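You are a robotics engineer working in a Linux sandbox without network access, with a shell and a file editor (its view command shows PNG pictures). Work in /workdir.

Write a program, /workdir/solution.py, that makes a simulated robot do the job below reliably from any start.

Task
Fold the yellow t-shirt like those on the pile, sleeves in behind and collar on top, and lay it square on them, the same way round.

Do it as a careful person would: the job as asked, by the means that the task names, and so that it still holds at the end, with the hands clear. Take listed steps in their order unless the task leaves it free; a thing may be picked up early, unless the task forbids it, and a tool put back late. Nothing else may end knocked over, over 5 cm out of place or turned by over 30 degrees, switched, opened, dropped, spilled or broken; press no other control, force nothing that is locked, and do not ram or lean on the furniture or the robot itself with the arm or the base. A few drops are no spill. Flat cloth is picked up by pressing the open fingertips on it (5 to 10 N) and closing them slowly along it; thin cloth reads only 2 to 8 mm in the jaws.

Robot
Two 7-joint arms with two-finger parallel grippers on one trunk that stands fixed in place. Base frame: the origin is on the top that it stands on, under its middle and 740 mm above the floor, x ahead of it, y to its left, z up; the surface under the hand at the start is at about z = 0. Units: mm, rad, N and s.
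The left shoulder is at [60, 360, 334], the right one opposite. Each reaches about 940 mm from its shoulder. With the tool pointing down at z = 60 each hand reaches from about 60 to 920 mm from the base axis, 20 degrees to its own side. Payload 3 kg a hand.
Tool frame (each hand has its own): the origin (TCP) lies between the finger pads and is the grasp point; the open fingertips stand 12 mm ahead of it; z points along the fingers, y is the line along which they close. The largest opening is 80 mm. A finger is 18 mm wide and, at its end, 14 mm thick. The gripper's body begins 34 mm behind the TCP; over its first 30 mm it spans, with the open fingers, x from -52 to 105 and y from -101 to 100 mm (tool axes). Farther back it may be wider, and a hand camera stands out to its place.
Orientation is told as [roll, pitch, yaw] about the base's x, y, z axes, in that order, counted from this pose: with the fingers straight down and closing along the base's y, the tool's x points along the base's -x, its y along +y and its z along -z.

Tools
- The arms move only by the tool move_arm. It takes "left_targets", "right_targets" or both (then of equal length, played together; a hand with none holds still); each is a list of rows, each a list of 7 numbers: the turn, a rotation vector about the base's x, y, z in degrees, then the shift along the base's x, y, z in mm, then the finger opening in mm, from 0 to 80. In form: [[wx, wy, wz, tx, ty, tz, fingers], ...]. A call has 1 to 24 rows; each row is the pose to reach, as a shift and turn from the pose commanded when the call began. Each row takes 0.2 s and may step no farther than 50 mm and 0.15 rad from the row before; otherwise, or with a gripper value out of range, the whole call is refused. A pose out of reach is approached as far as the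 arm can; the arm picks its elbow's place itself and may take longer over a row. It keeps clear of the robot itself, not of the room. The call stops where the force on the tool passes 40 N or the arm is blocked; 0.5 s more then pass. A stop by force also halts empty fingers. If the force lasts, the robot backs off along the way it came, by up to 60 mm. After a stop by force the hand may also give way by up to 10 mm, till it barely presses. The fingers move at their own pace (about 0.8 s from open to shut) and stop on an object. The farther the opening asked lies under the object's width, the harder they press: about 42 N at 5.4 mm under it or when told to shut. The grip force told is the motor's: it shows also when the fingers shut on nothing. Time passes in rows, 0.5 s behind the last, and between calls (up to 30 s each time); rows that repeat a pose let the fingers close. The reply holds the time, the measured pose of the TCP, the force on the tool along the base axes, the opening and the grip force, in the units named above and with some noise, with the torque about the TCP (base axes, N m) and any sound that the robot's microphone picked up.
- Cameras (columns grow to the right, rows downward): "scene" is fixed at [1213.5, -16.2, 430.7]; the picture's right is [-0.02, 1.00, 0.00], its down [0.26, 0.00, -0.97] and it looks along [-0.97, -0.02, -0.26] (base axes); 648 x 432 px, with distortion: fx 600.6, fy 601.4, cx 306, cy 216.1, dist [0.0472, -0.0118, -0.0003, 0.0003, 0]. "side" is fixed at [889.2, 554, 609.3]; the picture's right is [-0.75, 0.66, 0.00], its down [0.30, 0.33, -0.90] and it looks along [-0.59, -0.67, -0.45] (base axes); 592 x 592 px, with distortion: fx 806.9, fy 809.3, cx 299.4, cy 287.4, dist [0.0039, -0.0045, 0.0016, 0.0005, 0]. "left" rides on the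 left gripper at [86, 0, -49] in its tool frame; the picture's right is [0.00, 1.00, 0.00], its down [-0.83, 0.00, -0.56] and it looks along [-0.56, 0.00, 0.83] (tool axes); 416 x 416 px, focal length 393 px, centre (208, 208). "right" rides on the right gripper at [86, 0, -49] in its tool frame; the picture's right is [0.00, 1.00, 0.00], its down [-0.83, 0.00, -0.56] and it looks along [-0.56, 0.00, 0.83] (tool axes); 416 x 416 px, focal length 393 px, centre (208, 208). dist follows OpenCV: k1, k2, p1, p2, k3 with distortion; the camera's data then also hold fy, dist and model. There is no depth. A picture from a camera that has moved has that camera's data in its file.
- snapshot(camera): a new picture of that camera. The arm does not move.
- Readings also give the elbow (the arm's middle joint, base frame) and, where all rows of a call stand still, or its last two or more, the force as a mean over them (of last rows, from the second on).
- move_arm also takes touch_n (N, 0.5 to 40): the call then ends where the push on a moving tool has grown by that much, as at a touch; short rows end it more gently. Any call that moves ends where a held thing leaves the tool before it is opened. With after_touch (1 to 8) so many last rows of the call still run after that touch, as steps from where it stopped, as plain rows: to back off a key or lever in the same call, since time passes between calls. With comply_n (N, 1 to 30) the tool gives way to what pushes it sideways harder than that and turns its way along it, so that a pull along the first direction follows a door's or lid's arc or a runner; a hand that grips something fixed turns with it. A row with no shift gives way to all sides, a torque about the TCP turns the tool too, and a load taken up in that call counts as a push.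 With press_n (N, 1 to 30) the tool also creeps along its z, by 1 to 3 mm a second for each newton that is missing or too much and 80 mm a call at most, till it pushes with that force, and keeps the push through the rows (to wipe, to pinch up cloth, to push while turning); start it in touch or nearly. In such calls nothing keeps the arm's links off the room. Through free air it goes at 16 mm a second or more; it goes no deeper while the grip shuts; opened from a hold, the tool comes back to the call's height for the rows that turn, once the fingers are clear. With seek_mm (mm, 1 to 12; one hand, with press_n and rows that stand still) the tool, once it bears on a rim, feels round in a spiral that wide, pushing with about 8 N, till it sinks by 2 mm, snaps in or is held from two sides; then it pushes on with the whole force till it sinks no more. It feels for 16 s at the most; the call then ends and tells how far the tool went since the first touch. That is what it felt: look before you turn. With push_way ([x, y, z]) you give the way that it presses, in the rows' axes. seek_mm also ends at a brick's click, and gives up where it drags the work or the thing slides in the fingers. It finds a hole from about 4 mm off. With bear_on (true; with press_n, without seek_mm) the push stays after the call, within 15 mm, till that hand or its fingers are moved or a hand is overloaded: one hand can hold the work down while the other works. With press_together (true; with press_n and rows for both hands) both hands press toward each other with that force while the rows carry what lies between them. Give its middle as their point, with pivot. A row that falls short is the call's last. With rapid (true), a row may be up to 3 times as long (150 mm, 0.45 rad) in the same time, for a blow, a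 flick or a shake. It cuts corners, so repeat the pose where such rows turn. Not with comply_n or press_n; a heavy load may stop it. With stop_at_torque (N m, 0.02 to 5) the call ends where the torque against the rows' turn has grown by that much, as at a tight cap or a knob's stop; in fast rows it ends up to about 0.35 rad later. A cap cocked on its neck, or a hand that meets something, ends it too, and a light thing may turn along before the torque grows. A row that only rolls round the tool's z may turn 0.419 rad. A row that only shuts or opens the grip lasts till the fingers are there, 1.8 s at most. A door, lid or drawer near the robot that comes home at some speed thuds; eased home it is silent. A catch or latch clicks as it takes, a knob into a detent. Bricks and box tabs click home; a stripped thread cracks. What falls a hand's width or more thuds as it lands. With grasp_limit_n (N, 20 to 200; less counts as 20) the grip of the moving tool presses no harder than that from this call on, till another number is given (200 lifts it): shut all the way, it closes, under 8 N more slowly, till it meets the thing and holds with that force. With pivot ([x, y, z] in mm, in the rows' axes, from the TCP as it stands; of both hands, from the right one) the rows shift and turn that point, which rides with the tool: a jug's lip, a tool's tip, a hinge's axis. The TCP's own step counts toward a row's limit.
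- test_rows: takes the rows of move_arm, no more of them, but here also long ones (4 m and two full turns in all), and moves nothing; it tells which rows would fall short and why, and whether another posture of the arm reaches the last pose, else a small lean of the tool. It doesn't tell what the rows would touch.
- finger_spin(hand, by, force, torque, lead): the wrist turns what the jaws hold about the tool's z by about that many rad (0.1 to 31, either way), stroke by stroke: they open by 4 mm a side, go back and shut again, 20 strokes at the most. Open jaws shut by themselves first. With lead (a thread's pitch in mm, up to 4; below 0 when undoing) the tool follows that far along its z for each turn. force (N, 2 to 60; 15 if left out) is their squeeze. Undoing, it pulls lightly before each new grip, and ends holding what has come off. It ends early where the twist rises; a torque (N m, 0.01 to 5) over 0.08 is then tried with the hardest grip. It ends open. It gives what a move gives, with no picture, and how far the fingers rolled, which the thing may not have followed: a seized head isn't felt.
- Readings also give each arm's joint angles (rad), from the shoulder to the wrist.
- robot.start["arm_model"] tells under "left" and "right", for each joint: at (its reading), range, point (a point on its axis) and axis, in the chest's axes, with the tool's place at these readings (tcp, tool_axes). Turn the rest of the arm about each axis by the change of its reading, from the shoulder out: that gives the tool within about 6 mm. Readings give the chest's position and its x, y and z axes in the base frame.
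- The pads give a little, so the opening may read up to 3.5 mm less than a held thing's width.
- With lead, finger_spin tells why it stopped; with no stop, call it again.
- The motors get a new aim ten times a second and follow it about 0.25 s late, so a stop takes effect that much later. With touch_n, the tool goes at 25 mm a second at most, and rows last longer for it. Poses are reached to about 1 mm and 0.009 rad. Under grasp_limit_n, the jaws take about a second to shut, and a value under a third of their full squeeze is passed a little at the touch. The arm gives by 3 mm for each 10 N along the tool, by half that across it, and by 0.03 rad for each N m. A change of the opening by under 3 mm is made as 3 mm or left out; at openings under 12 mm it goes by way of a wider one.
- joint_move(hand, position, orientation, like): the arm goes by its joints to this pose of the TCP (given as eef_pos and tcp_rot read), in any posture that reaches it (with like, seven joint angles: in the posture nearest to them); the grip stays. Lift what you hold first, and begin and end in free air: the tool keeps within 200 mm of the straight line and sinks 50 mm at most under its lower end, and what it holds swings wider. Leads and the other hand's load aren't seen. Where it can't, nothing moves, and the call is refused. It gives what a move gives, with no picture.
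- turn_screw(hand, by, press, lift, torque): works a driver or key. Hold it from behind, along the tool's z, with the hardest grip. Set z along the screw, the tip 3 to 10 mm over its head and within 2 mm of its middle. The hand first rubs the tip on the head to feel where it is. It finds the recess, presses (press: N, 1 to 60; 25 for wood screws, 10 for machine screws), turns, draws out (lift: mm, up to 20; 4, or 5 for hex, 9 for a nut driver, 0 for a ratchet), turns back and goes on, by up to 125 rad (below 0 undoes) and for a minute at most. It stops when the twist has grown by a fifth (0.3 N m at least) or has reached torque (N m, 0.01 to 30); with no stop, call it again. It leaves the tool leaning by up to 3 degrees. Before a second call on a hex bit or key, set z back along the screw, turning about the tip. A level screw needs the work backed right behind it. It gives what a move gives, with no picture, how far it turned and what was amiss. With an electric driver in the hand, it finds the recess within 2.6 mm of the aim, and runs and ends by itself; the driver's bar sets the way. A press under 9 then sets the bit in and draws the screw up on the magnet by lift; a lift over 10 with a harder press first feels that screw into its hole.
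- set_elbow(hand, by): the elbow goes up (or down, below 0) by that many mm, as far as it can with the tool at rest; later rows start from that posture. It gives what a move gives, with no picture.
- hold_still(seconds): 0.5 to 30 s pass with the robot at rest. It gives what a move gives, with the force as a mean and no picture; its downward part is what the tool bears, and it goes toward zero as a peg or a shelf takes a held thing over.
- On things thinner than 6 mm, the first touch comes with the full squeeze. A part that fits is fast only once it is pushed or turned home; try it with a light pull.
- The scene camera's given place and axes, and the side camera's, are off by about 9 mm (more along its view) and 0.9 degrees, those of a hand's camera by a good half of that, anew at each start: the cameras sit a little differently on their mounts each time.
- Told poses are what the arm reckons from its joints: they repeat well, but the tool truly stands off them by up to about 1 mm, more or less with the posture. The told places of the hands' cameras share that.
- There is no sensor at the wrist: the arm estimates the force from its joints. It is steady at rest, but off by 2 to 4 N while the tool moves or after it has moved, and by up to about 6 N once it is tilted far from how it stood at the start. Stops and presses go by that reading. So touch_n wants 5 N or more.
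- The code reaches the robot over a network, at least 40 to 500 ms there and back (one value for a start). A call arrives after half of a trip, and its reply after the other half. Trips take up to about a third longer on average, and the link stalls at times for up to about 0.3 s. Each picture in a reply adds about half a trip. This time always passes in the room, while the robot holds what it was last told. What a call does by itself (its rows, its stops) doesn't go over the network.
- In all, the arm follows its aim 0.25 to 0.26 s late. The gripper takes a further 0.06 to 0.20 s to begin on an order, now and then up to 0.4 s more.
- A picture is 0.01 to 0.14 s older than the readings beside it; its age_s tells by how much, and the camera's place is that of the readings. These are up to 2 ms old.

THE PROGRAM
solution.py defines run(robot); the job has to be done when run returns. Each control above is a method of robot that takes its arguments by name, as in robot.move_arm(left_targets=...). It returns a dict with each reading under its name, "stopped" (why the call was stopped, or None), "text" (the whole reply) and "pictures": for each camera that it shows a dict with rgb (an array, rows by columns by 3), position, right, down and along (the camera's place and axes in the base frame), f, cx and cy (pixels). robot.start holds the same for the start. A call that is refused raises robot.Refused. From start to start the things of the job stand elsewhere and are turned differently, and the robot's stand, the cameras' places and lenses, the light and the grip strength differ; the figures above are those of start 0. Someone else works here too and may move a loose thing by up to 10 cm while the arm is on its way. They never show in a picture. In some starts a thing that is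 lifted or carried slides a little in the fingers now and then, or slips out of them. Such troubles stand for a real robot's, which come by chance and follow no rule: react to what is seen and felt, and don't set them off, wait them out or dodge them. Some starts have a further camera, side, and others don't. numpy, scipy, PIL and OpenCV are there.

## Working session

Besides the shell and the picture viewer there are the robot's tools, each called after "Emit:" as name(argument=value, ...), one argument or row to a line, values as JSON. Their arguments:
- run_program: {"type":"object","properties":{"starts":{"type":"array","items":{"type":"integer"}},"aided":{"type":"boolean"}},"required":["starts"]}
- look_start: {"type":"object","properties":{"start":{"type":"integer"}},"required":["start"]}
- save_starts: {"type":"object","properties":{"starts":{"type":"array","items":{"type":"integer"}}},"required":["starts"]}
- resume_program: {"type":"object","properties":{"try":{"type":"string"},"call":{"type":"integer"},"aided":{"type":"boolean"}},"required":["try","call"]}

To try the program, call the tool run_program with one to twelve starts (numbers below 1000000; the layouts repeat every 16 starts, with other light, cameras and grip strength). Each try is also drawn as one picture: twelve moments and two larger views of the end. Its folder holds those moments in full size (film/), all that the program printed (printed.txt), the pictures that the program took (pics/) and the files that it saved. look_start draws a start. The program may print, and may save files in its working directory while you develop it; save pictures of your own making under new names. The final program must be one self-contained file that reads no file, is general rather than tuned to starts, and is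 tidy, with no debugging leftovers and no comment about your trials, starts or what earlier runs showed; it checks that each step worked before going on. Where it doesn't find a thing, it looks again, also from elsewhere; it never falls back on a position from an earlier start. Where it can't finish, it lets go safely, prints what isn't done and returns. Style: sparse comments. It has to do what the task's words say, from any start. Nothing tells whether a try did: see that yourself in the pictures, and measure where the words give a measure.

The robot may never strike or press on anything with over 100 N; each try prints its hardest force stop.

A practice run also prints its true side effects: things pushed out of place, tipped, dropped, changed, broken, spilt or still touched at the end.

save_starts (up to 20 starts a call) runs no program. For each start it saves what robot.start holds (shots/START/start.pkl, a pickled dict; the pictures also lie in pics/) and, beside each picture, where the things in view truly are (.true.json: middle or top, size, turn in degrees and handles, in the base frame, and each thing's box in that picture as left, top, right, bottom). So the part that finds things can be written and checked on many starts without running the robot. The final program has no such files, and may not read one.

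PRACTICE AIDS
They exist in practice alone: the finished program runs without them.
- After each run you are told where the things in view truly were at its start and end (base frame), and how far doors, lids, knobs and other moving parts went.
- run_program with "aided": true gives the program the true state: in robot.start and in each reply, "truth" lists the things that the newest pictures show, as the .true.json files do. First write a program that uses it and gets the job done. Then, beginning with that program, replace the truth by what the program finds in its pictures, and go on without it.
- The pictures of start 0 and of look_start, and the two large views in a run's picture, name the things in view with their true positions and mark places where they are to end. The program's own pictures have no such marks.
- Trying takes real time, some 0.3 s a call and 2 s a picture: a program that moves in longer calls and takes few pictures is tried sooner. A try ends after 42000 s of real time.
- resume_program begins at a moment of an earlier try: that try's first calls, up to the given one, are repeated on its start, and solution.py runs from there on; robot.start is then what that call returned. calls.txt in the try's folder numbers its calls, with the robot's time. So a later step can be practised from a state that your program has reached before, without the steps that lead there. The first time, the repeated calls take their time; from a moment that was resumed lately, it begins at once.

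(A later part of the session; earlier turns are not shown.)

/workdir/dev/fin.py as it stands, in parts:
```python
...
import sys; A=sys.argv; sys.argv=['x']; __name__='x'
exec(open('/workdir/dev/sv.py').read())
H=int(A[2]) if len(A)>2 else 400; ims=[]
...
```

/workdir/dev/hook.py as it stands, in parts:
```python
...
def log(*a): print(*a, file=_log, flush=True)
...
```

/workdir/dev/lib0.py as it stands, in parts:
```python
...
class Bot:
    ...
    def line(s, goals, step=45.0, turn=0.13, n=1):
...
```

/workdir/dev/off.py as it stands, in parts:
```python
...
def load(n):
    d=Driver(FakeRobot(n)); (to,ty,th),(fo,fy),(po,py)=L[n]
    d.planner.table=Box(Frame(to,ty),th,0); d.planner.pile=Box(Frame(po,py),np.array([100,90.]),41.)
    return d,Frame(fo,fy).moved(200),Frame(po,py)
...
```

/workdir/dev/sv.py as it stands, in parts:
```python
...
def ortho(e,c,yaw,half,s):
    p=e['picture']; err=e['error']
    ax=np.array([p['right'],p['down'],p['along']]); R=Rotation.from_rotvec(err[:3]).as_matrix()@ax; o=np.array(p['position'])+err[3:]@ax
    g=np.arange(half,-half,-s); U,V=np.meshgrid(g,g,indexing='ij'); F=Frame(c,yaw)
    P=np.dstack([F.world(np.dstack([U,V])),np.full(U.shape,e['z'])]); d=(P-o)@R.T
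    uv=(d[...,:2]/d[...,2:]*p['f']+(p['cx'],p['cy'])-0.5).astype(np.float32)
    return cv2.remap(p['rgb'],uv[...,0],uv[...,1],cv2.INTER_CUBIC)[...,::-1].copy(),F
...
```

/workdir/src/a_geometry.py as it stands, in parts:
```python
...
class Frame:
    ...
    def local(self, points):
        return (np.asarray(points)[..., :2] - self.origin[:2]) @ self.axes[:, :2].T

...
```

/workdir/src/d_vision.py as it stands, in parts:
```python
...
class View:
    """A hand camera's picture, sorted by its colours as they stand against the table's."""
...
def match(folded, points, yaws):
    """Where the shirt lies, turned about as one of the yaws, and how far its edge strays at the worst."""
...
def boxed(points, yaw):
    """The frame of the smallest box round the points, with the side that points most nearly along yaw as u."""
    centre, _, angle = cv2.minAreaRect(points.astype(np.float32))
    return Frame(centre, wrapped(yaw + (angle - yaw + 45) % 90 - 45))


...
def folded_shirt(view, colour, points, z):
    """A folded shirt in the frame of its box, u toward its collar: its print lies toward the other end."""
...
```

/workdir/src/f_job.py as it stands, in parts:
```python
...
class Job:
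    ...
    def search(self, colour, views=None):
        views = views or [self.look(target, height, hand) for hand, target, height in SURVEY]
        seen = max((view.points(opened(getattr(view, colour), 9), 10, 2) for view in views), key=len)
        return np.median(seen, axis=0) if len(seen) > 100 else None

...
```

```bash
cd /workdir && grep -v "^       " runs/016_start1/log.txt | cut -c1-200 | head -150
```

```text
FOUND 0 yellow get_bearings call 13
MATCH () [ 393. -102.] -14.0 stray 4.6
FOUND 1 blue get_bearings/find_pile call 29
FOUND 2 yellow fold_sides call 33
MATCH () [ 390. -105.] -14.0 stray 4.1
STATION [ 390. -105.] -14 -> [ 390. -105.] -14 3s
COST 0.7
#36 move_arm 9  fold_sides/perform/go_to t=75.7 (2s)  left joints allow a turn about the tool's z of: [4.363, -1.222] right joints allow a turn about the tool's z of: [0.524, -5.061]
#37 move_arm 1  fold_sides/perform t=77.2 (2s)  left joints allow a turn about the tool's z of: [4.363, -1.222] right joints allow a turn about the tool's z of: [0.524, -5.061]
#40 move_arm 6  fold_sides/perform t=79.9 (5s)  left joints allow a turn about the tool's z of: [5.236, -1.92] right joints allow a turn about the tool's z of: [1.396, -5.76]
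#41 move_arm 3 7 fold_sides/perform/settle t=81.2 (17s)  left joints allow a turn about the tool's z of: [5.236, -1.92] right joints allow a turn about the tool's z of: [1.396, -5.76]
#42 move_arm 3 7 fold_sides/perform/settle t=82.5 (24s)  left joints allow a turn about the tool's z of: [5.236, -1.92] right joints allow a turn about the tool's z of: [1.396, -5.76]
#43 move_arm 7 7 fold_sides/perform t=84.7 (43s)  left joints allow a turn about the tool's z of: [5.236, -1.92] right joints allow a turn about the tool's z of: [1.396, -5.76]
#44 move_arm 12  fold_sides/perform t=88.0 (70s)  left joints allow a turn about the tool's z of: [4.363, -1.745] right joints allow a turn about the tool's z of: [1.745, -1.396]
#45 move_arm 7  fold_sides/perform t=90.2 (42s)  left joints allow a turn about the tool's z of: [4.363, -2.269] right joints allow a turn about the tool's z of: [1.745, -2.094]
#46 move_arm 6  fold_sides/perform/lift t=92.2 (2s)  left joints allow a turn about the tool's z of: [4.363, -1.92] right joints allow a turn about the tool's z of: [1.571, -5.76]
#47 move_arm 12  fold_sides/perform/lift t=95.6 (2s)  left joints allow a turn about the tool's z of: [4.887, -2.618] right joints allow a turn about the tool's z of: [1.745, -5.76]
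PERFORMED True
#50 move_arm 1  fold_sides t=102.1 (1s)  right joints allow a turn about the tool's z of: [2.618, -2.967]
FOUND 3 yellow fold_sides call 51
MATCH (1,) [389. -98.] -13.9 stray 4.3 [91, 91, 89, 86, 85]
COST 5.6
#54 move_arm 13  fold_sides/perform/go_to t=112.6 (2s)  left joints allow a turn about the tool's z of: [0.349, -0.349] right joints allow a turn about the tool's z of: [1.571, -5.236]
#55 move_arm 1  fold_sides/perform t=114.1 (1s)  left joints allow a turn about the tool's z of: [0.349, -0.349] right joints allow a turn about the tool's z of: [1.571, -5.236]
#58 move_arm 6  fold_sides/perform t=116.8 (5s)  left joints allow a turn about the tool's z of: [0.175, -0.698] right joints allow a turn about the tool's z of: [2.094, -5.585]
#59 move_arm 3 7 fold_sides/perform/settle t=118.7 (32s)  left joints allow a turn about the tool's z of: [0.175, -0.698] right joints allow a turn about the tool's z of: [2.094, -5.585]
#60 move_arm 3 7 fold_sides/perform/settle t=120.1 (32s)  left joints allow a turn about the tool's z of: [0.175, -0.698] right joints allow a turn about the tool's z of: [2.094, -5.585]
#61 move_arm 7 7 fold_sides/perform t=122.3 (57s)  left joints allow a turn about the tool's z of: [5.411, -1.396] right joints allow a turn about the tool's z of: [2.094, -5.585]
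#62 move_arm 12  fold_sides/perform t=125.5 (84s)  left joints allow a turn about the tool's z of: [5.411, -1.92] right joints allow a turn about the tool's z of: [1.92, -4.887]
#63 move_arm 7  fold_sides/perform t=127.7 (45s)  left joints allow a turn about the tool's z of: [5.411, -1.92] right joints allow a turn about the tool's z of: [2.269, -4.712]
#64 move_arm 6  fold_sides/perform/lift t=129.9 (3s)  left joints allow a turn about the tool's z of: [5.236, -1.222] right joints allow a turn about the tool's z of: [1.571, -3.84]
#65 move_arm 9  fold_sides/perform/lift t=132.5 (2s)  left joints allow a turn about the tool's z of: [5.236, -2.094] right joints allow a turn about the tool's z of: [2.443, -4.189]
PERFORMED True
#68 move_arm 1  fold_sides t=138.8 (1s)  right joints allow a turn about the tool's z of: [2.618, -2.967]
FOUND 4 yellow fold_sides call 69
MATCH (1, -1) [ 387. -100.] -14.6 stray 5.7 [89, 91, 90, 87, 84] [87, 91, 89, 87, 85]
STATION [ 387. -100.] -15 -> [ 387. -100.] -45 2s
#72 move_arm 9  fold_in_half/bring/slide/go_to t=149.2 (2s)  left joints allow a turn about the tool's z of: [3.142, -2.618] right joints allow a turn about the tool's z of: [2.967, -2.618]
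#73 move_arm 1  fold_in_half/bring/slide t=150.7 (1s)  left joints allow a turn about the tool's z of: [3.142, -2.618] right joints allow a turn about the tool's z of: [2.967, -2.618]
#76 move_arm 6  fold_in_half/bring/slide t=153.5 (12s)  left joints allow a turn about the tool's z of: [4.014, -3.316] right joints allow a turn about the tool's z of: [3.84, -3.316]
#77 move_arm 3 7 fold_in_half/bring/slide/settle t=154.8 (27s)  left joints allow a turn about the tool's z of: [4.014, -3.316] right joints allow a turn about the tool's z of: [3.84, -3.316]
#78 move_arm 3 7 fold_in_half/bring/slide/settle t=156.2 (30s)  left joints allow a turn about the tool's z of: [4.014, -3.316] right joints allow a turn about the tool's z of: [3.84, -3.316]
#79 move_arm 3 7 fold_in_half/bring/slide/settle t=157.5 (29s)  left joints allow a turn about the tool's z of: [4.014, -3.316] right joints allow a turn about the tool's z of: [3.84, -3.316]
#80 move_arm 6 7 fold_in_half/bring/slide t=159.4 (32s)  left joints allow a turn about the tool's z of: [3.316, -4.014] right joints allow a turn about the tool's z of: [3.491, -3.84]
#81 move_arm 6  fold_in_half/bring/slide/lift t=161.4 (17s)  left joints allow a turn about the tool's z of: [2.618, -4.014] right joints allow a turn about the tool's z of: [2.618, -3.142]
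#82 move_arm 7  fold_in_half/bring/slide/lift t=163.6 (1s)  left joints allow a turn about the tool's z of: [3.316, -4.014] right joints allow a turn about the tool's z of: [2.793, -3.84]
FOUND 5 yellow fold_in_half/bring call 85
MATCH (1, -1) [ 387. -100.] -43.7 stray 6.0 [89, 91, 90, 88, 86] [87, 91, 89, 88, 86]
STATION [ 387. -100.] -44 -> [ 387. -100.] -44 1s
COST 2.0
#88 move_arm 12  fold_in_half/perform/go_to t=178.4 (2s)  left joints allow a turn about the tool's z of: [2.269, -3.84] right joints allow a turn about the tool's z of: [2.443, -2.967]
#89 move_arm 1  fold_in_half/perform t=179.7 (1s)  left joints allow a turn about the tool's z of: [2.269, -3.84] right joints allow a turn about the tool's z of: [2.443, -2.967]
#92 move_arm 6  fold_in_half/perform t=183.1 (16s)  left joints allow a turn about the tool's z of: [2.269, -2.793] right joints allow a turn about the tool's z of: [0.524, -3.84]
#93 move_arm 3 8 fold_in_half/perform/settle t=184.4 (22s)  left joints allow a turn about the tool's z of: [2.269, -2.793] right joints allow a turn about the tool's z of: [0.524, -3.84]
#94 move_arm 3 8 fold_in_half/perform/settle t=185.8 (24s)  left joints allow a turn about the tool's z of: [2.269, -2.443] right joints allow a turn about the tool's z of: [0.698, -3.84]
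#95 move_arm 3 8 fold_in_half/perform/settle t=187.1 (25s)  left joints allow a turn about the tool's z of: [2.269, -2.618] right joints allow a turn about the tool's z of: [0.698, -3.84]
#96 move_arm 9 8 fold_in_half/perform t=189.7 (48s)  left joints allow a turn about the tool's z of: [2.269, -2.793] right joints allow a turn about the tool's z of: [0.698, -3.84]
#97 move_arm 6  fold_in_half/perform t=191.8 (44s)  left joints allow a turn about the tool's z of: [2.269, -2.967] right joints allow a turn about the tool's z of: [0.698, -3.84]
#98 move_arm 6  fold_in_half/perform/lift t=193.8 (20s)  left joints allow a turn about the tool's z of: [2.269, -3.84] right joints allow a turn about the tool's z of: [2.967, -3.142]
#99 move_arm 12  fold_in_half/perform/lift t=197.2 (3s)  left joints allow a turn about the tool's z of: [2.094, -3.665] right joints allow a turn about the tool's z of: [3.491, -3.142]
PERFORMED False
#102 move_arm 1  fold_in_half t=204.1 (1s)  right joints allow a turn about the tool's z of: [2.618, -2.967]
FOUND 6 yellow fold_in_half call 103
FOUND 7 yellow fold_in_half call 105
MATCH (1, -1) [ 390. -102.] -44.2 stray 14.4 [90, 92, 91, 88, 85] [88, 93, 91, 89, 85]
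STATION [ 390. -102.] -44 -> [ 390. -102.] -44 1s
COST 1.6
#108 move_arm 12  fold_in_half/perform/go_to t=217.3 (2s)  left joints allow a turn about the tool's z of: [2.443, -3.665] right joints allow a turn about the tool's z of: [2.269, -2.967]
#109 move_arm 1  fold_in_half/perform t=218.6 (2s)  left joints allow a turn about the tool's z of: [2.443, -3.665] right joints allow a turn about the tool's z of: [2.269, -2.967]
#112 move_arm 6  fold_in_half/perform t=221.2 (8s)  left joints allow a turn about the tool's z of: [2.443, -3.665] right joints allow a turn about the tool's z of: [1.571, -3.84]
#113 move_arm 3 8 fold_in_half/perform/settle t=222.6 (31s)  left joints allow a turn about the tool's z of: [2.443, -3.665] right joints allow a turn about the tool's z of: [1.396, -3.84]
#114 move_arm 3 8 fold_in_half/perform/settle t=223.9 (35s)  left joints allow a turn about the tool's z of: [2.443, -3.665] right joints allow a turn about the tool's z of: [1.222, -3.84]
#115 move_arm 3 8 fold_in_half/perform/settle t=225.2 (34s)  left joints allow a turn about the tool's z of: [2.443, -3.665] right joints allow a turn about the tool's z of: [1.396, -3.84]
#116 move_arm 9 8 fold_in_half/perform t=227.8 (62s)  left joints allow a turn about the tool's z of: [2.443, -3.84] right joints allow a turn about the tool's z of: [1.396, -3.84]
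#117 move_arm 20  fold_in_half/perform t=232.9 (142s)  left joints allow a turn about the tool's z of: [3.142, -2.443] right joints allow a turn about the tool's z of: [2.094, -4.887]
#118 move_arm 7  fold_in_half/perform t=235.2 (52s)  left joints allow a turn about the tool's z of: [2.967, -3.316] right joints allow a turn about the tool's z of: [2.618, -4.887]
#119 move_arm 8  fold_in_half/perform/lift t=238.6 (3s)  left joints allow a turn about the tool's z of: [2.967, -2.967] right joints allow a turn about the tool's z of: [1.396, -4.887]
#120 move_arm 8  fold_in_half/perform/lift t=241.0 (2s)  left joints allow a turn about the tool's z of: [2.967, -4.363] right joints allow a turn about the tool's z of: [1.571, -4.712]
PERFORMED True
#123 move_arm 1  fold_in_half t=251.1 (2s)  right joints allow a turn about the tool's z of: [2.618, -2.967]
FOUND 8 yellow fold_in_half call 124
FOUND 9 blue lay_on_pile/find_pile call 126
FOUND 10 yellow lay_on_pile call 128
PACKET [321. -34.] 136.9 [198. 187.] rel pile [ 41. 416.] 137.2
STATION [321. -34.] 137 -> [ 340. -140.] 0 1s
#131 move_arm 1  lay_on_pile/slide t=265.5 (2s)  left joints allow a turn about the tool's z of: [4.014, -1.745]
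#133 move_arm 6  lay_on_pile/slide t=267.8 (14s)  left joints allow a turn about the tool's z of: [4.887, -2.443]
#134 move_arm 3 7 lay_on_pile/slide/settle t=269.3 (48s)  left joints allow a turn about the tool's z of: [4.887, -2.443]
#135 move_arm 3 7 lay_on_pile/slide/settle t=270.6 (43s)  left joints allow a turn about the tool's z of: [4.887, -2.443]
#136 move_arm 21 7 lay_on_pile/slide t=275.6 (171s)  left joints allow a turn about the tool's z of: [2.443, -4.538]
#137 move_arm 6  lay_on_pile/slide/lift t=277.5 (31s)  left joints allow a turn about the tool's z of: [2.269, -3.84]
FOUND 11 blue lay_on_pile/find_pile call 140
FOUND 12 yellow lay_on_pile call 142
PACKET [ 343. -142.] 3.1 [196. 188.] rel pile [ 63. 308.] 3.3
STATION [ 343. -142.] 3 -> [ 343. -142.] 3 1s
COST 1.6
#145 move_arm 9  lay_on_pile/perform/go_to t=294.0 (2s)  left joints allow a turn about the tool's z of: [2.793, -2.793] right joints allow a turn about the tool's z of: [3.84, -3.142]
#146 move_arm 1  lay_on_pile/perform t=295.1 (1s)  left joints allow a turn about the tool's z of: [2.793, -2.793] right joints allow a turn about the tool's z of: [3.84, -3.142]
#149 move_arm 6  lay_on_pile/perform t=297.7 (9s)  left joints allow a turn about the tool's z of: [3.665, -0.873] right joints allow a turn about the tool's z of: [4.014, -3.142]
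#150 move_arm 3 8 lay_on_pile/perform/settle t=299.1 (34s)  left joints allow a turn about the tool's z of: [3.665, -0.873] right joints allow a turn about the tool's z of: [3.665, -3.142]
#151 move_arm 3 8 lay_on_pile/perform/settle t=300.5 (35s)  left joints allow a turn about the tool's z of: [3.665, -0.698] right joints allow a turn about the tool's z of: [3.491, -3.142]
#152 move_arm 3 8 lay_on_pile/perform/settle t=301.8 (32s)  left joints allow a turn about the tool's z of: [3.665, -0.873] right joints allow a turn about the tool's z of: [3.665, -3.142]
#153 move_arm 14 8 lay_on_pile/perform t=305.4 (80s)  left joints allow a turn about the tool's z of: [3.491, -0.873] right joints allow a turn about the tool's z of: [4.189, -2.967]
#154 move_arm 24  lay_on_pile/perform t=311.2 (88s)  left joints allow a turn about the tool's z of: [3.84, -2.793] right joints allow a turn about the tool's z of: [1.745, -2.443]
#155 move_arm 12  lay_on_pile/perform t=314.4 (43s)  left joints allow a turn about the tool's z of: [3.665, -2.618] right joints allow a turn about the tool's z of: [1.92, -2.094]
#158 move_arm 24  lay_on_pile/perform t=321.4 (129s)  left joints allow a turn about the tool's z of: [3.316, -2.793] right joints allow a turn about the tool's z of: [4.887, -1.396]
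#159 move_arm 1  lay_on_pile/perform t=322.4 (1s)  left joints allow a turn about the tool's z of: [3.316, -2.793] right joints allow a turn about the tool's z of: [4.887, -1.396]
#160 move_arm 6  lay_on_pile/perform/lift t=324.3 (1s)  left joints allow a turn about the tool's z of: [3.316, -2.618] right joints allow a turn about the tool's z of: [4.189, -2.443]
#161 move_arm 17  lay_on_pile/perform/lift t=328.6 (3s)  left joints allow a turn about the tool's z of: [4.189, -3.142] right joints allow a turn about the tool's z of: [4.363, -2.443]
PERFORMED True
#164 move_arm 1  square_up t=334.7 (1s)  right joints allow a turn about the tool's z of: [3.84, -4.538]
FOUND 13 yellow square_up call 165
PACKET [ 270. -445.] 5.4 [187. 197.] rel pile [-8.  5.] 5.6
#168 move_arm 1  square_up/slide t=342.2 (1s)  left joints allow a turn about the tool's z of: [3.316, -3.316]
NOT IN PLACE yellow square_up/slide
FOUND 14 yellow square_up call 172
PACKET [ 270. -445.] 5.4 [188. 197.] rel pile [-8.  5.] 5.6
NOT IN PLACE yellow square_up/slide
FOUND 15 yellow square_up call 178
PACKET [ 270. -445.] 5.5 [187. 197.] rel pile [-8.  5.] 5.7
```

View /workdir/view/a.png

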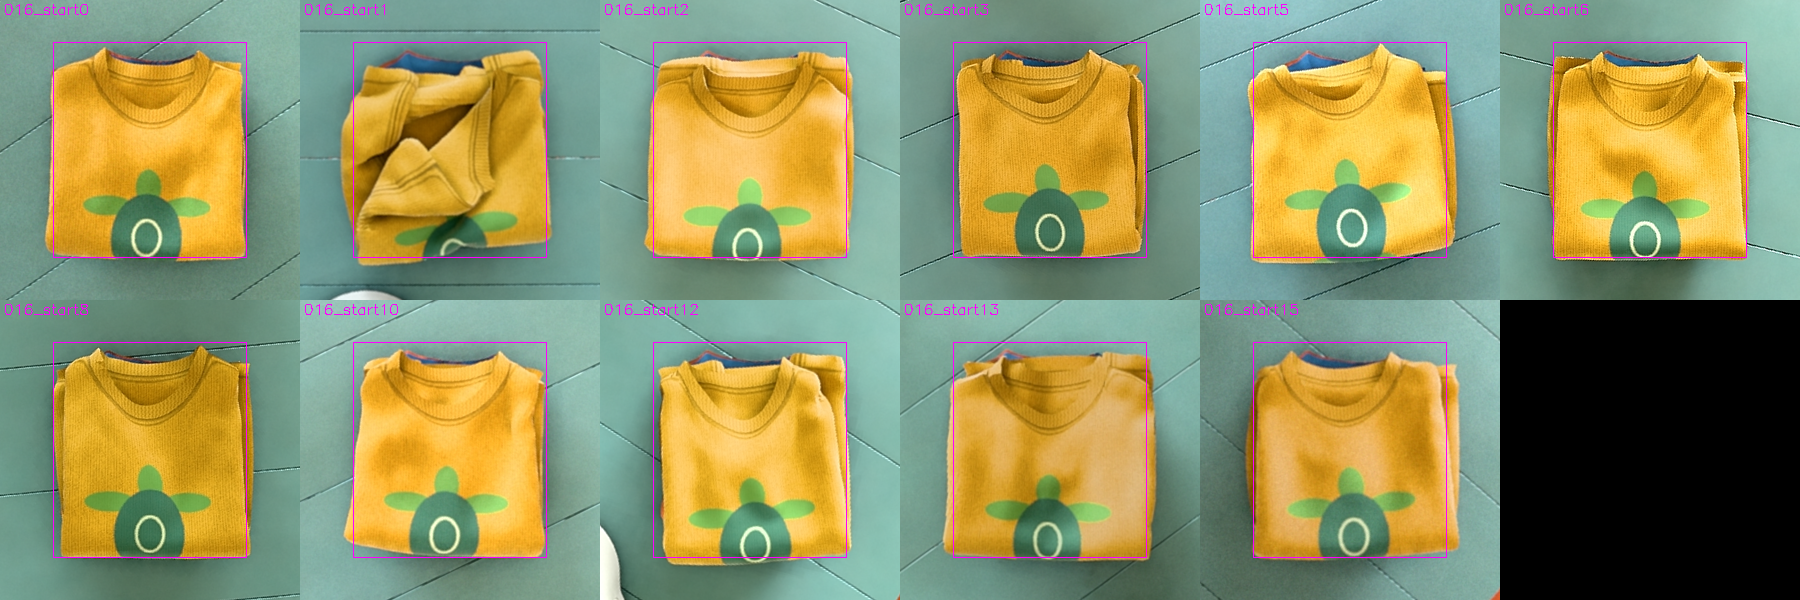

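```bash
cd /workdir && cat > dev/stage.py <<'EOF'
# usage: stage.py RUN starts H: per start: last strip, packet after half fold, packet before carry, packet on pile, all collar up
import sys; A=sys.argv; sys.argv=['x']; __name__='x'
exec(open('/workdir/dev/sv.py').read())
H=int(A[3]); cols=[]
for st in A[2].split(','):
    S=[e for e in pickle.load(open(f'/workdir/runs/{A[1]}_start{st}/seen.pkl','rb')) if e['colour']=='yellow']
    L=[e for e in S if 'lay_on' in e['where']]; Q=[e for e in S if 'square' in e['where']]
    ims=[]
    for e in (L[:1]+L[-1:]+Q[:1]):
        v=View(e['picture'],80,e['error'])
        try: F=folded_shirt(v,'yellow',e['points'],e['z']).frame
        except Trouble: F=boxed(e['points'],0)
        im,_=ortho(e,F.origin,F.yaw,120,240/H); im=cv2.resize(im,(H,H)); k=H/240
        for v in (-90,90): cv2.line(im,(int(H/2+v*k),0),(int(H/2+v*k),12),(255,0,255),1)
        cv2.putText(im,f"{st} {np.ptp(F.local(e['points']),axis=0).round()}",(3,H-4),0,.45,(255,0,255),1); ims.append(im)
    ims+=[np.zeros((H,H,3),np.uint8)]*(3-len(ims))
    cols.append(np.vstack(ims))
cv2.imwrite('/workdir/view/a.png',np.hstack(cols))
EOF
python3 dev/stage.py 016 0,3,5,6,10,12 310
```

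```text
(no output)
```

View /workdir/view/a.png

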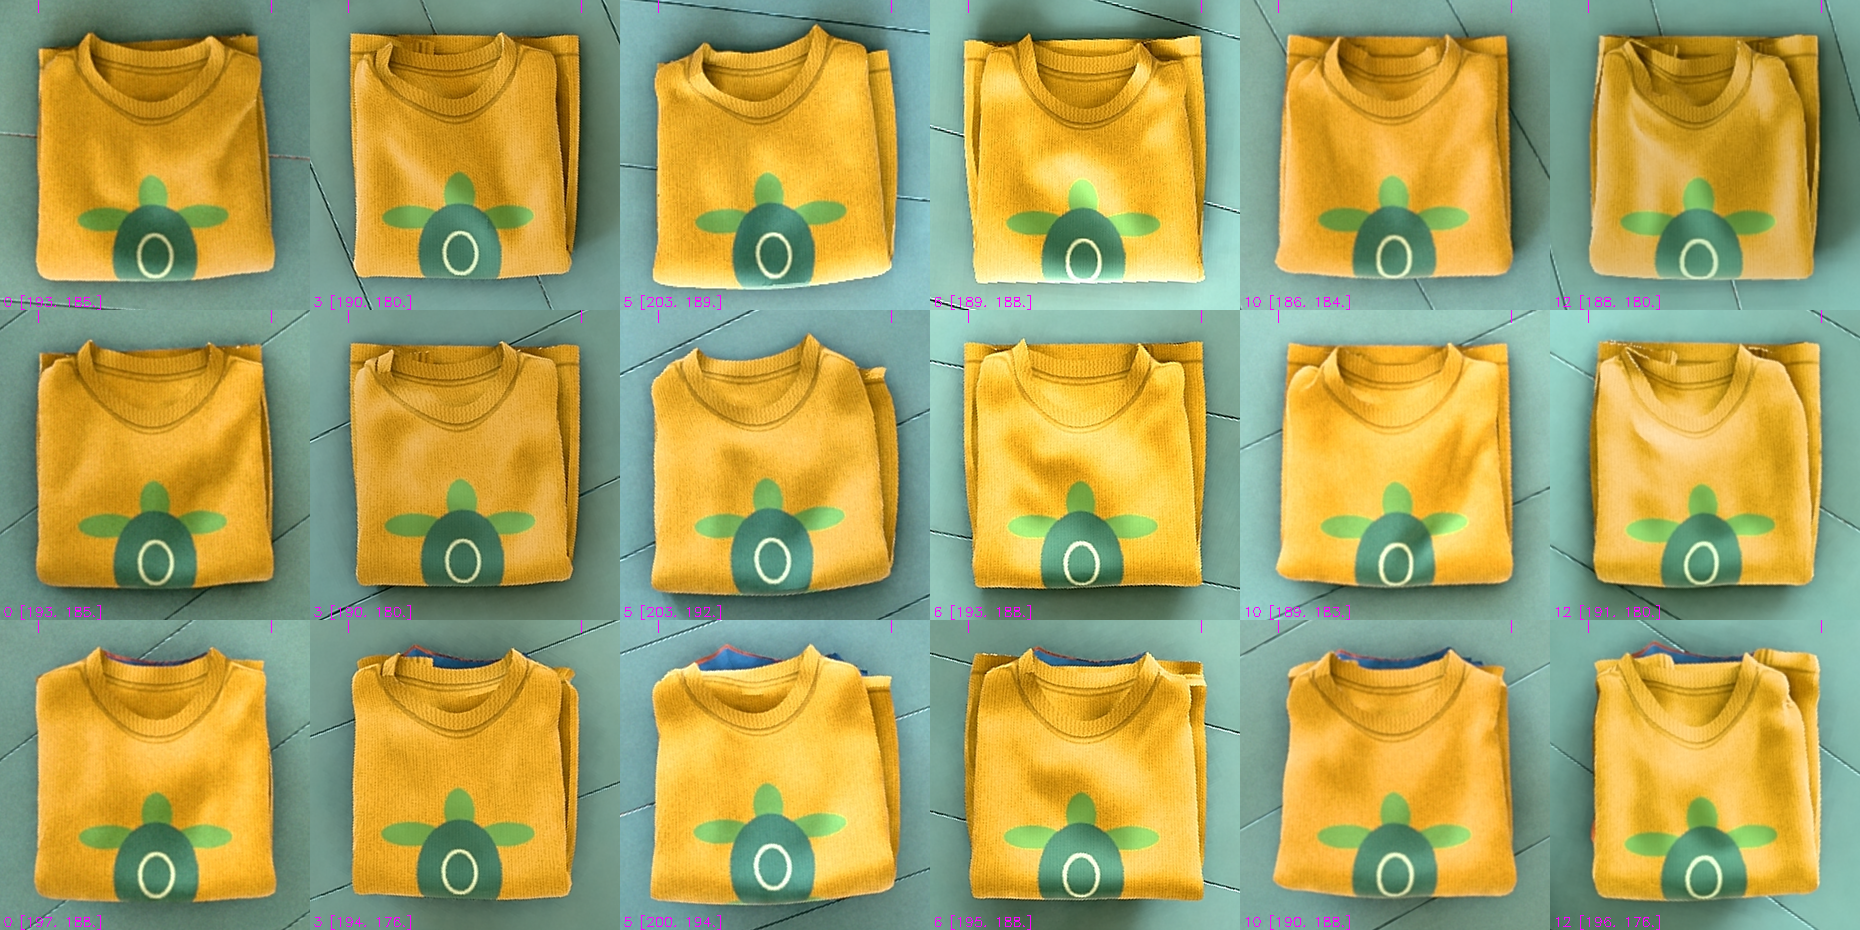

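```bash
cd /workdir && cat > dev/ops.py <<'EOF'
# usage: ops.py RUN: jaw openings and heights at the end of each pinch and carry
import sys,glob,re
for f in sorted(glob.glob(f'/workdir/runs/{sys.argv[1]}_start*/log.txt'),key=lambda f:int(f.split('start')[1].split('/')[0])):
    L=open(f).read().split('\n'); out=[]
    for i,l in enumerate(L):
        m=re.match(r'#(\d+) move_arm (\d+) ([\d.]+) (\w+)/perform t',l)
        if m:
            g=lambda x:(re.search(r'op ([\d.-]+)',x)[1], re.search(r'\[[^\]]*, ([\d.-]+)\]',x)[1])
            a,b=g(L[i+1]),g(L[i+2]); out.append(f"{m[4][5:9]}#{m[1]} {a[0]}/{b[0]} z{float(a[1]):.0f},{float(b[1]):.0f}")
        if 'STOP' in l: out.append('STOP')
    print(f.split('/')[-2][4:],' | '.join(out))
EOF
python3 dev/ops.py 016; grep -A2 -E "^#(9[3-7]|11[3-8]|15[2-5]) " runs/016_start1/log.txt | cut -c1-170 | sed 's/left joints.*//'
```

```text
start0 side#55 3.2/4.4 z15,15 | side#73 3.0/3.2 z14,15 | in_h#107 2.3/3.0 z17,17 | n_pi#144 6.9/8.3 z19,19
start1 side#43 5.0/4.0 z14,14 | side#61 2.9/1.8 z14,15 | in_h#96 4.0/0.0 z17,16 | in_h#116 6.8/6.1 z16,16 | n_pi#153 6.5/7.9 z17,18
start2 side#55 2.2/2.4 z15,15 | side#73 0.0/2.4 z15,14 | side#90 3.1/3.8 z15,14 | in_h#123 4.6/0.0 z16,16 | in_h#142 6.1/5.5 z17,16 | n_pi#181 7.3/7.6 z18,18
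start3 side#43 3.2/2.7 z14,14 | side#61 2.0/2.7 z15,14 | in_h#96 3.9/3.1 z16,15 | n_pi#132 7.3/6.3 z18,20 | STOP | n_pi#134 7.3/6.3 z17,19
start5 side#41 2.6/2.2 z14,14 | side#59 3.3/2.6 z14,14 | in_h#77 4.4/4.4 z17,16 | n_pi#115 7.0/4.4 z21,18 | n_pi#135 7.0/7.8 z20,18
start6 side#44 3.5/2.5 z14,14 | side#66 2.5/2.5 z14,14 | in_h#84 3.8/5.8 z16,16 | n_pi#125 7.0/8.8 z19,18
start8 side#59 5.1/2.5 z14,15 | side#77 2.1/1.9 z14,15 | in_h#111 4.0/5.1 z15,16 | n_pi#150 8.7/7.8 z17,18
start10 side#55 2.1/2.3 z15,15 | side#73 2.3/3.4 z15,15 | in_h#107 3.4/4.2 z16,17 | n_pi#145 8.6/8.6 z18,18
start11 side#55 2.4/2.9 z14,15
start12 STOP | STOP | side#60 2.4/3.2 z14,14 | side#78 3.2/2.6 z15,14 | in_h#112 2.8/5.0 z16,17 | n_pi#149 7.2/6.6 z18,18
start13 side#58 2.9/2.9 z14,14 | side#80 3.1/2.1 z14,14 | in_h#114 1.7/4.2 z16,16 | n_pi#154 7.6/8.4 z18,18
start15 side#55 2.4/2.5 z14,14 | side#73 2.2/3.3 z14,14 | in_h#106 4.6/6.1 z15,17 | n_pi#144 7.3/8.8 z18,18
#93 move_arm 3 8 fold_in_half/perform/settle t=184.4 (22s)  
       l [566.8, -170.8, 16.2] [  -3.   -8. -134.] F [2.76, 0.99, 5.12] op 38.9 q [ 0.7   1.05  0.11  1.25  0.07  0.9  -1.62]
       r [466.4, -274.7, 16.9] [ 3. -1. 46.] F [-0.43, 0.63, 1.72] op 37.8 q [ 0.03  0.4   0.14  2.61 -0.06  0.16 -0.59]
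#94 move_arm 3 8 fold_in_half/perform/settle t=185.8 (24s)  
       l [566.9, -170.5, 16.1] [  -3.  -10. -134.] F [2.4, 2.6, 5.7] op 38.5 q [ 0.69  1.06  0.12  1.24  0.08  0.91 -1.64]
       r [466.6, -274.2, 15.4] [ 3.  1. 48.] F [-0.3, 0.7, 6.4] op 37.8 q [ 0.06  0.4   0.11  2.6  -0.09  0.19 -0.59]
#95 move_arm 3 8 fold_in_half/perform/settle t=187.1 (25s)  
       l [567.2, -170.2, 16.3] [  -3.  -10. -133.] F [0.2, 1.5, 8.7] op 38.5 q [ 0.69  1.06  0.12  1.25  0.08  0.9  -1.63]
       r [466.5, -275.0, 15.3] [ 3.  1. 48.] F [-0.3, 2.8, 7.8] op 38.2 q [ 0.07  0.4   0.11  2.59 -0.09  0.2  -0.59]
#96 move_arm 9 8 fold_in_half/perform t=189.7 (48s)  
       l [557.1, -158.9, 16.9] [  -6.  -11. -133.] F [2.3, -2.0, 6.7] op 4.0 q [ 0.68  1.02  0.13  1.3   0.09  0.92 -1.64]
       r [456.0, -264.3, 15.9] [ 5.  1. 47.] F [1.7, -1.3, 7.7] op 0.0 q [ 0.03  0.39  0.17  2.61 -0.04  0.22 -0.59]
#97 move_arm 6  fold_in_half/perform t=191.8 (44s)  
       l [565.3, -168.8, 16.2] [  -4.   -8. -134.] F [3.3, 1.9, 1.4] op 38.5 q [ 0.7   1.05  0.11  1.25  0.06  0.91 -1.62]
       r [465.0, -275.3, 18.6] [ 3. -1. 47.] F [-0.5, 1.1, 0.3] op 37.8 q [ 0.04  0.39  0.13  2.62 -0.06  0.15 -0.6 ]
--
#113 move_arm 3 8 fold_in_half/perform/settle t=222.6 (31s)  
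       l [562.7, -167.4, 16.2] [  -3.   -6. -134.] F [1.07, 0.73, 0.99] op 42.5 q [ 0.38  1.14  0.59  1.27 -0.53  0.95 -1.33]
       r [457.3, -267.3, 15.4] [ 3. -0. 46.] F [-1.31, 0.46, 3.37] op 41.8 q [-0.    0.4   0.18  2.63 -0.13  0.15 -0.52]
#114 move_arm 3 8 fold_in_half/perform/settle t=223.9 (35s)  
       l [562.4, -168.1, 15.2] [  -3.   -6. -134.] F [2.82, 0.39, 5.97] op 42.5 q [ 0.39  1.14  0.58  1.26 -0.54  0.96 -1.33]
       r [457.6, -266.8, 15.2] [ 3.  3. 46.] F [-0.87, 0.55, 6.98] op 41.8 q [ 0.08  0.39  0.11  2.6  -0.15  0.22 -0.47]
#115 move_arm 3 8 fold_in_half/perform/settle t=225.2 (34s)  
       l [562.8, -168.3, 15.2] [  -3.   -6. -134.] F [0.36, 1.94, 8.31] op 42.8 q [ 0.39  1.14  0.58  1.26 -0.54  0.95 -1.33]
       r [457.7, -267.1, 15.2] [ 3.  3. 46.] F [-1.34, 1.26, 7.16] op 41.8 q [ 0.07  0.39  0.12  2.6  -0.15  0.22 -0.47]
#116 move_arm 9 8 fold_in_half/perform t=227.8 (62s)  
       l [550.5, -155.8, 16.0] [  -5.   -6. -134.] F [2.4, -1.8, 8.9] op 6.8 q [ 0.36  1.11  0.59  1.33 -0.52  0.96 -1.32]
       r [444.9, -256.7, 16.0] [ 5. -2. 45.] F [2.3, -0.7, 8.0] op 6.1 q [-0.08  0.39  0.27  2.66 -0.07  0.13 -0.54]
#117 move_arm 20  fold_in_half/perform t=232.9 (142s)  
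       l [339.7, 48.7, 32.2] [  17.   -8. -135.] F [3.0, -0.2, 0.9] op 3.2 q [ 0.67  0.43 -0.01  2.72 -0.53 -0.33 -1.15]
       r [240.3, -60.5, 32.7] [-19.  -6.  46.] F [1.1, 0.1, 0.8] op 2.9 q [-1.   -0.45  2.27  2.82 -0.08  0.11  0.6 ]
#118 move_arm 7  fold_in_half/perform t=235.2 (52s)  
       l [295.9, 91.1, 46.2] [   1.   -5. -134.] F [0.6, 0.3, -0.5] op 30.2 q [ 0.15  0.27  0.52  2.81 -0.48  0.1  -1.2 ]
       r [198.2, -18.8, 46.7] [-2. -8. 46.] F [-0.1, 0.3, 0.0] op 29.9 q [-1.49 -0.26  2.73  2.85 -0.07 -0.06  0.53]
--
#152 move_arm 3 8 lay_on_pile/perform/settle t=301.8 (32s)  
       l [422.5, -64.0, 18.3] [ -7.  -7. -87.] F [-2.4, 4.3, 8.6] op 60.8 q [ 0.52  0.63  0.3   2.16 -0.01  0.36 -0.75]
       r [428.3, -210.3, 18.9] [ 7. -8. 93.] F [-5.9, 2.1, 10.0] op 60.8 q [ 0.25  0.37  0.14  2.61  0.45  0.26 -1.69]
#153 move_arm 14 8 lay_on_pile/perform t=305.4 (80s)  
       l [398.3, -65.6, 17.2] [-14.  -8. -87.] F [5.5, -0.9, 5.5] op 6.5 q [ 0.4   0.65  0.42  2.16  0.07  0.45 -0.84]
       r [404.4, -212.4, 18.0] [16. -8. 92.] F [2.5, 2.7, 8.3] op 7.9 q [ 0.24  0.36  0.13  2.6   0.42  0.44 -1.67]
#154 move_arm 24  lay_on_pile/perform t=311.2 (88s)  
       l [224.1, -248.8, 225.1] [-28.  -6. -88.] F [2.1, 0.8, -1.1] op 5.0 q [ 0.58  0.51  0.69  1.82  0.22  0.99 -0.48]
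       r [227.2, -395.3, 225.3] [29. -6. 91.] F [0.1, 1.8, -0.8] op 6.8 q [-0.04 -0.76 -0.18  2.99 -0.1   1.43 -1.72]
#155 move_arm 12  lay_on_pile/perform t=314.4 (43s)  
       l [203.8, -375.9, 227.6] [-35.  -8. -89.] F [3.5, 2.4, -2.7] op 5.0 q [ 0.84  0.92  0.65  1.19  0.13  1.21 -0.37]
       r [202.9, -523.0, 228.7] [28. -8. 89.] F [-0.6, 1.6, -1.1] op 6.8 q [-0.3  -0.67 -0.4   2.89 -0.39  1.4  -1.97]
```

```bash
cd /workdir && python3 dev/sv.py 016 1,2 fold_in_half,lay_on,square 310; cp view/a.png view/b.png; python3 dev/stage.py 016 1,2,8,13,15 310
```

```text
(no output)
```

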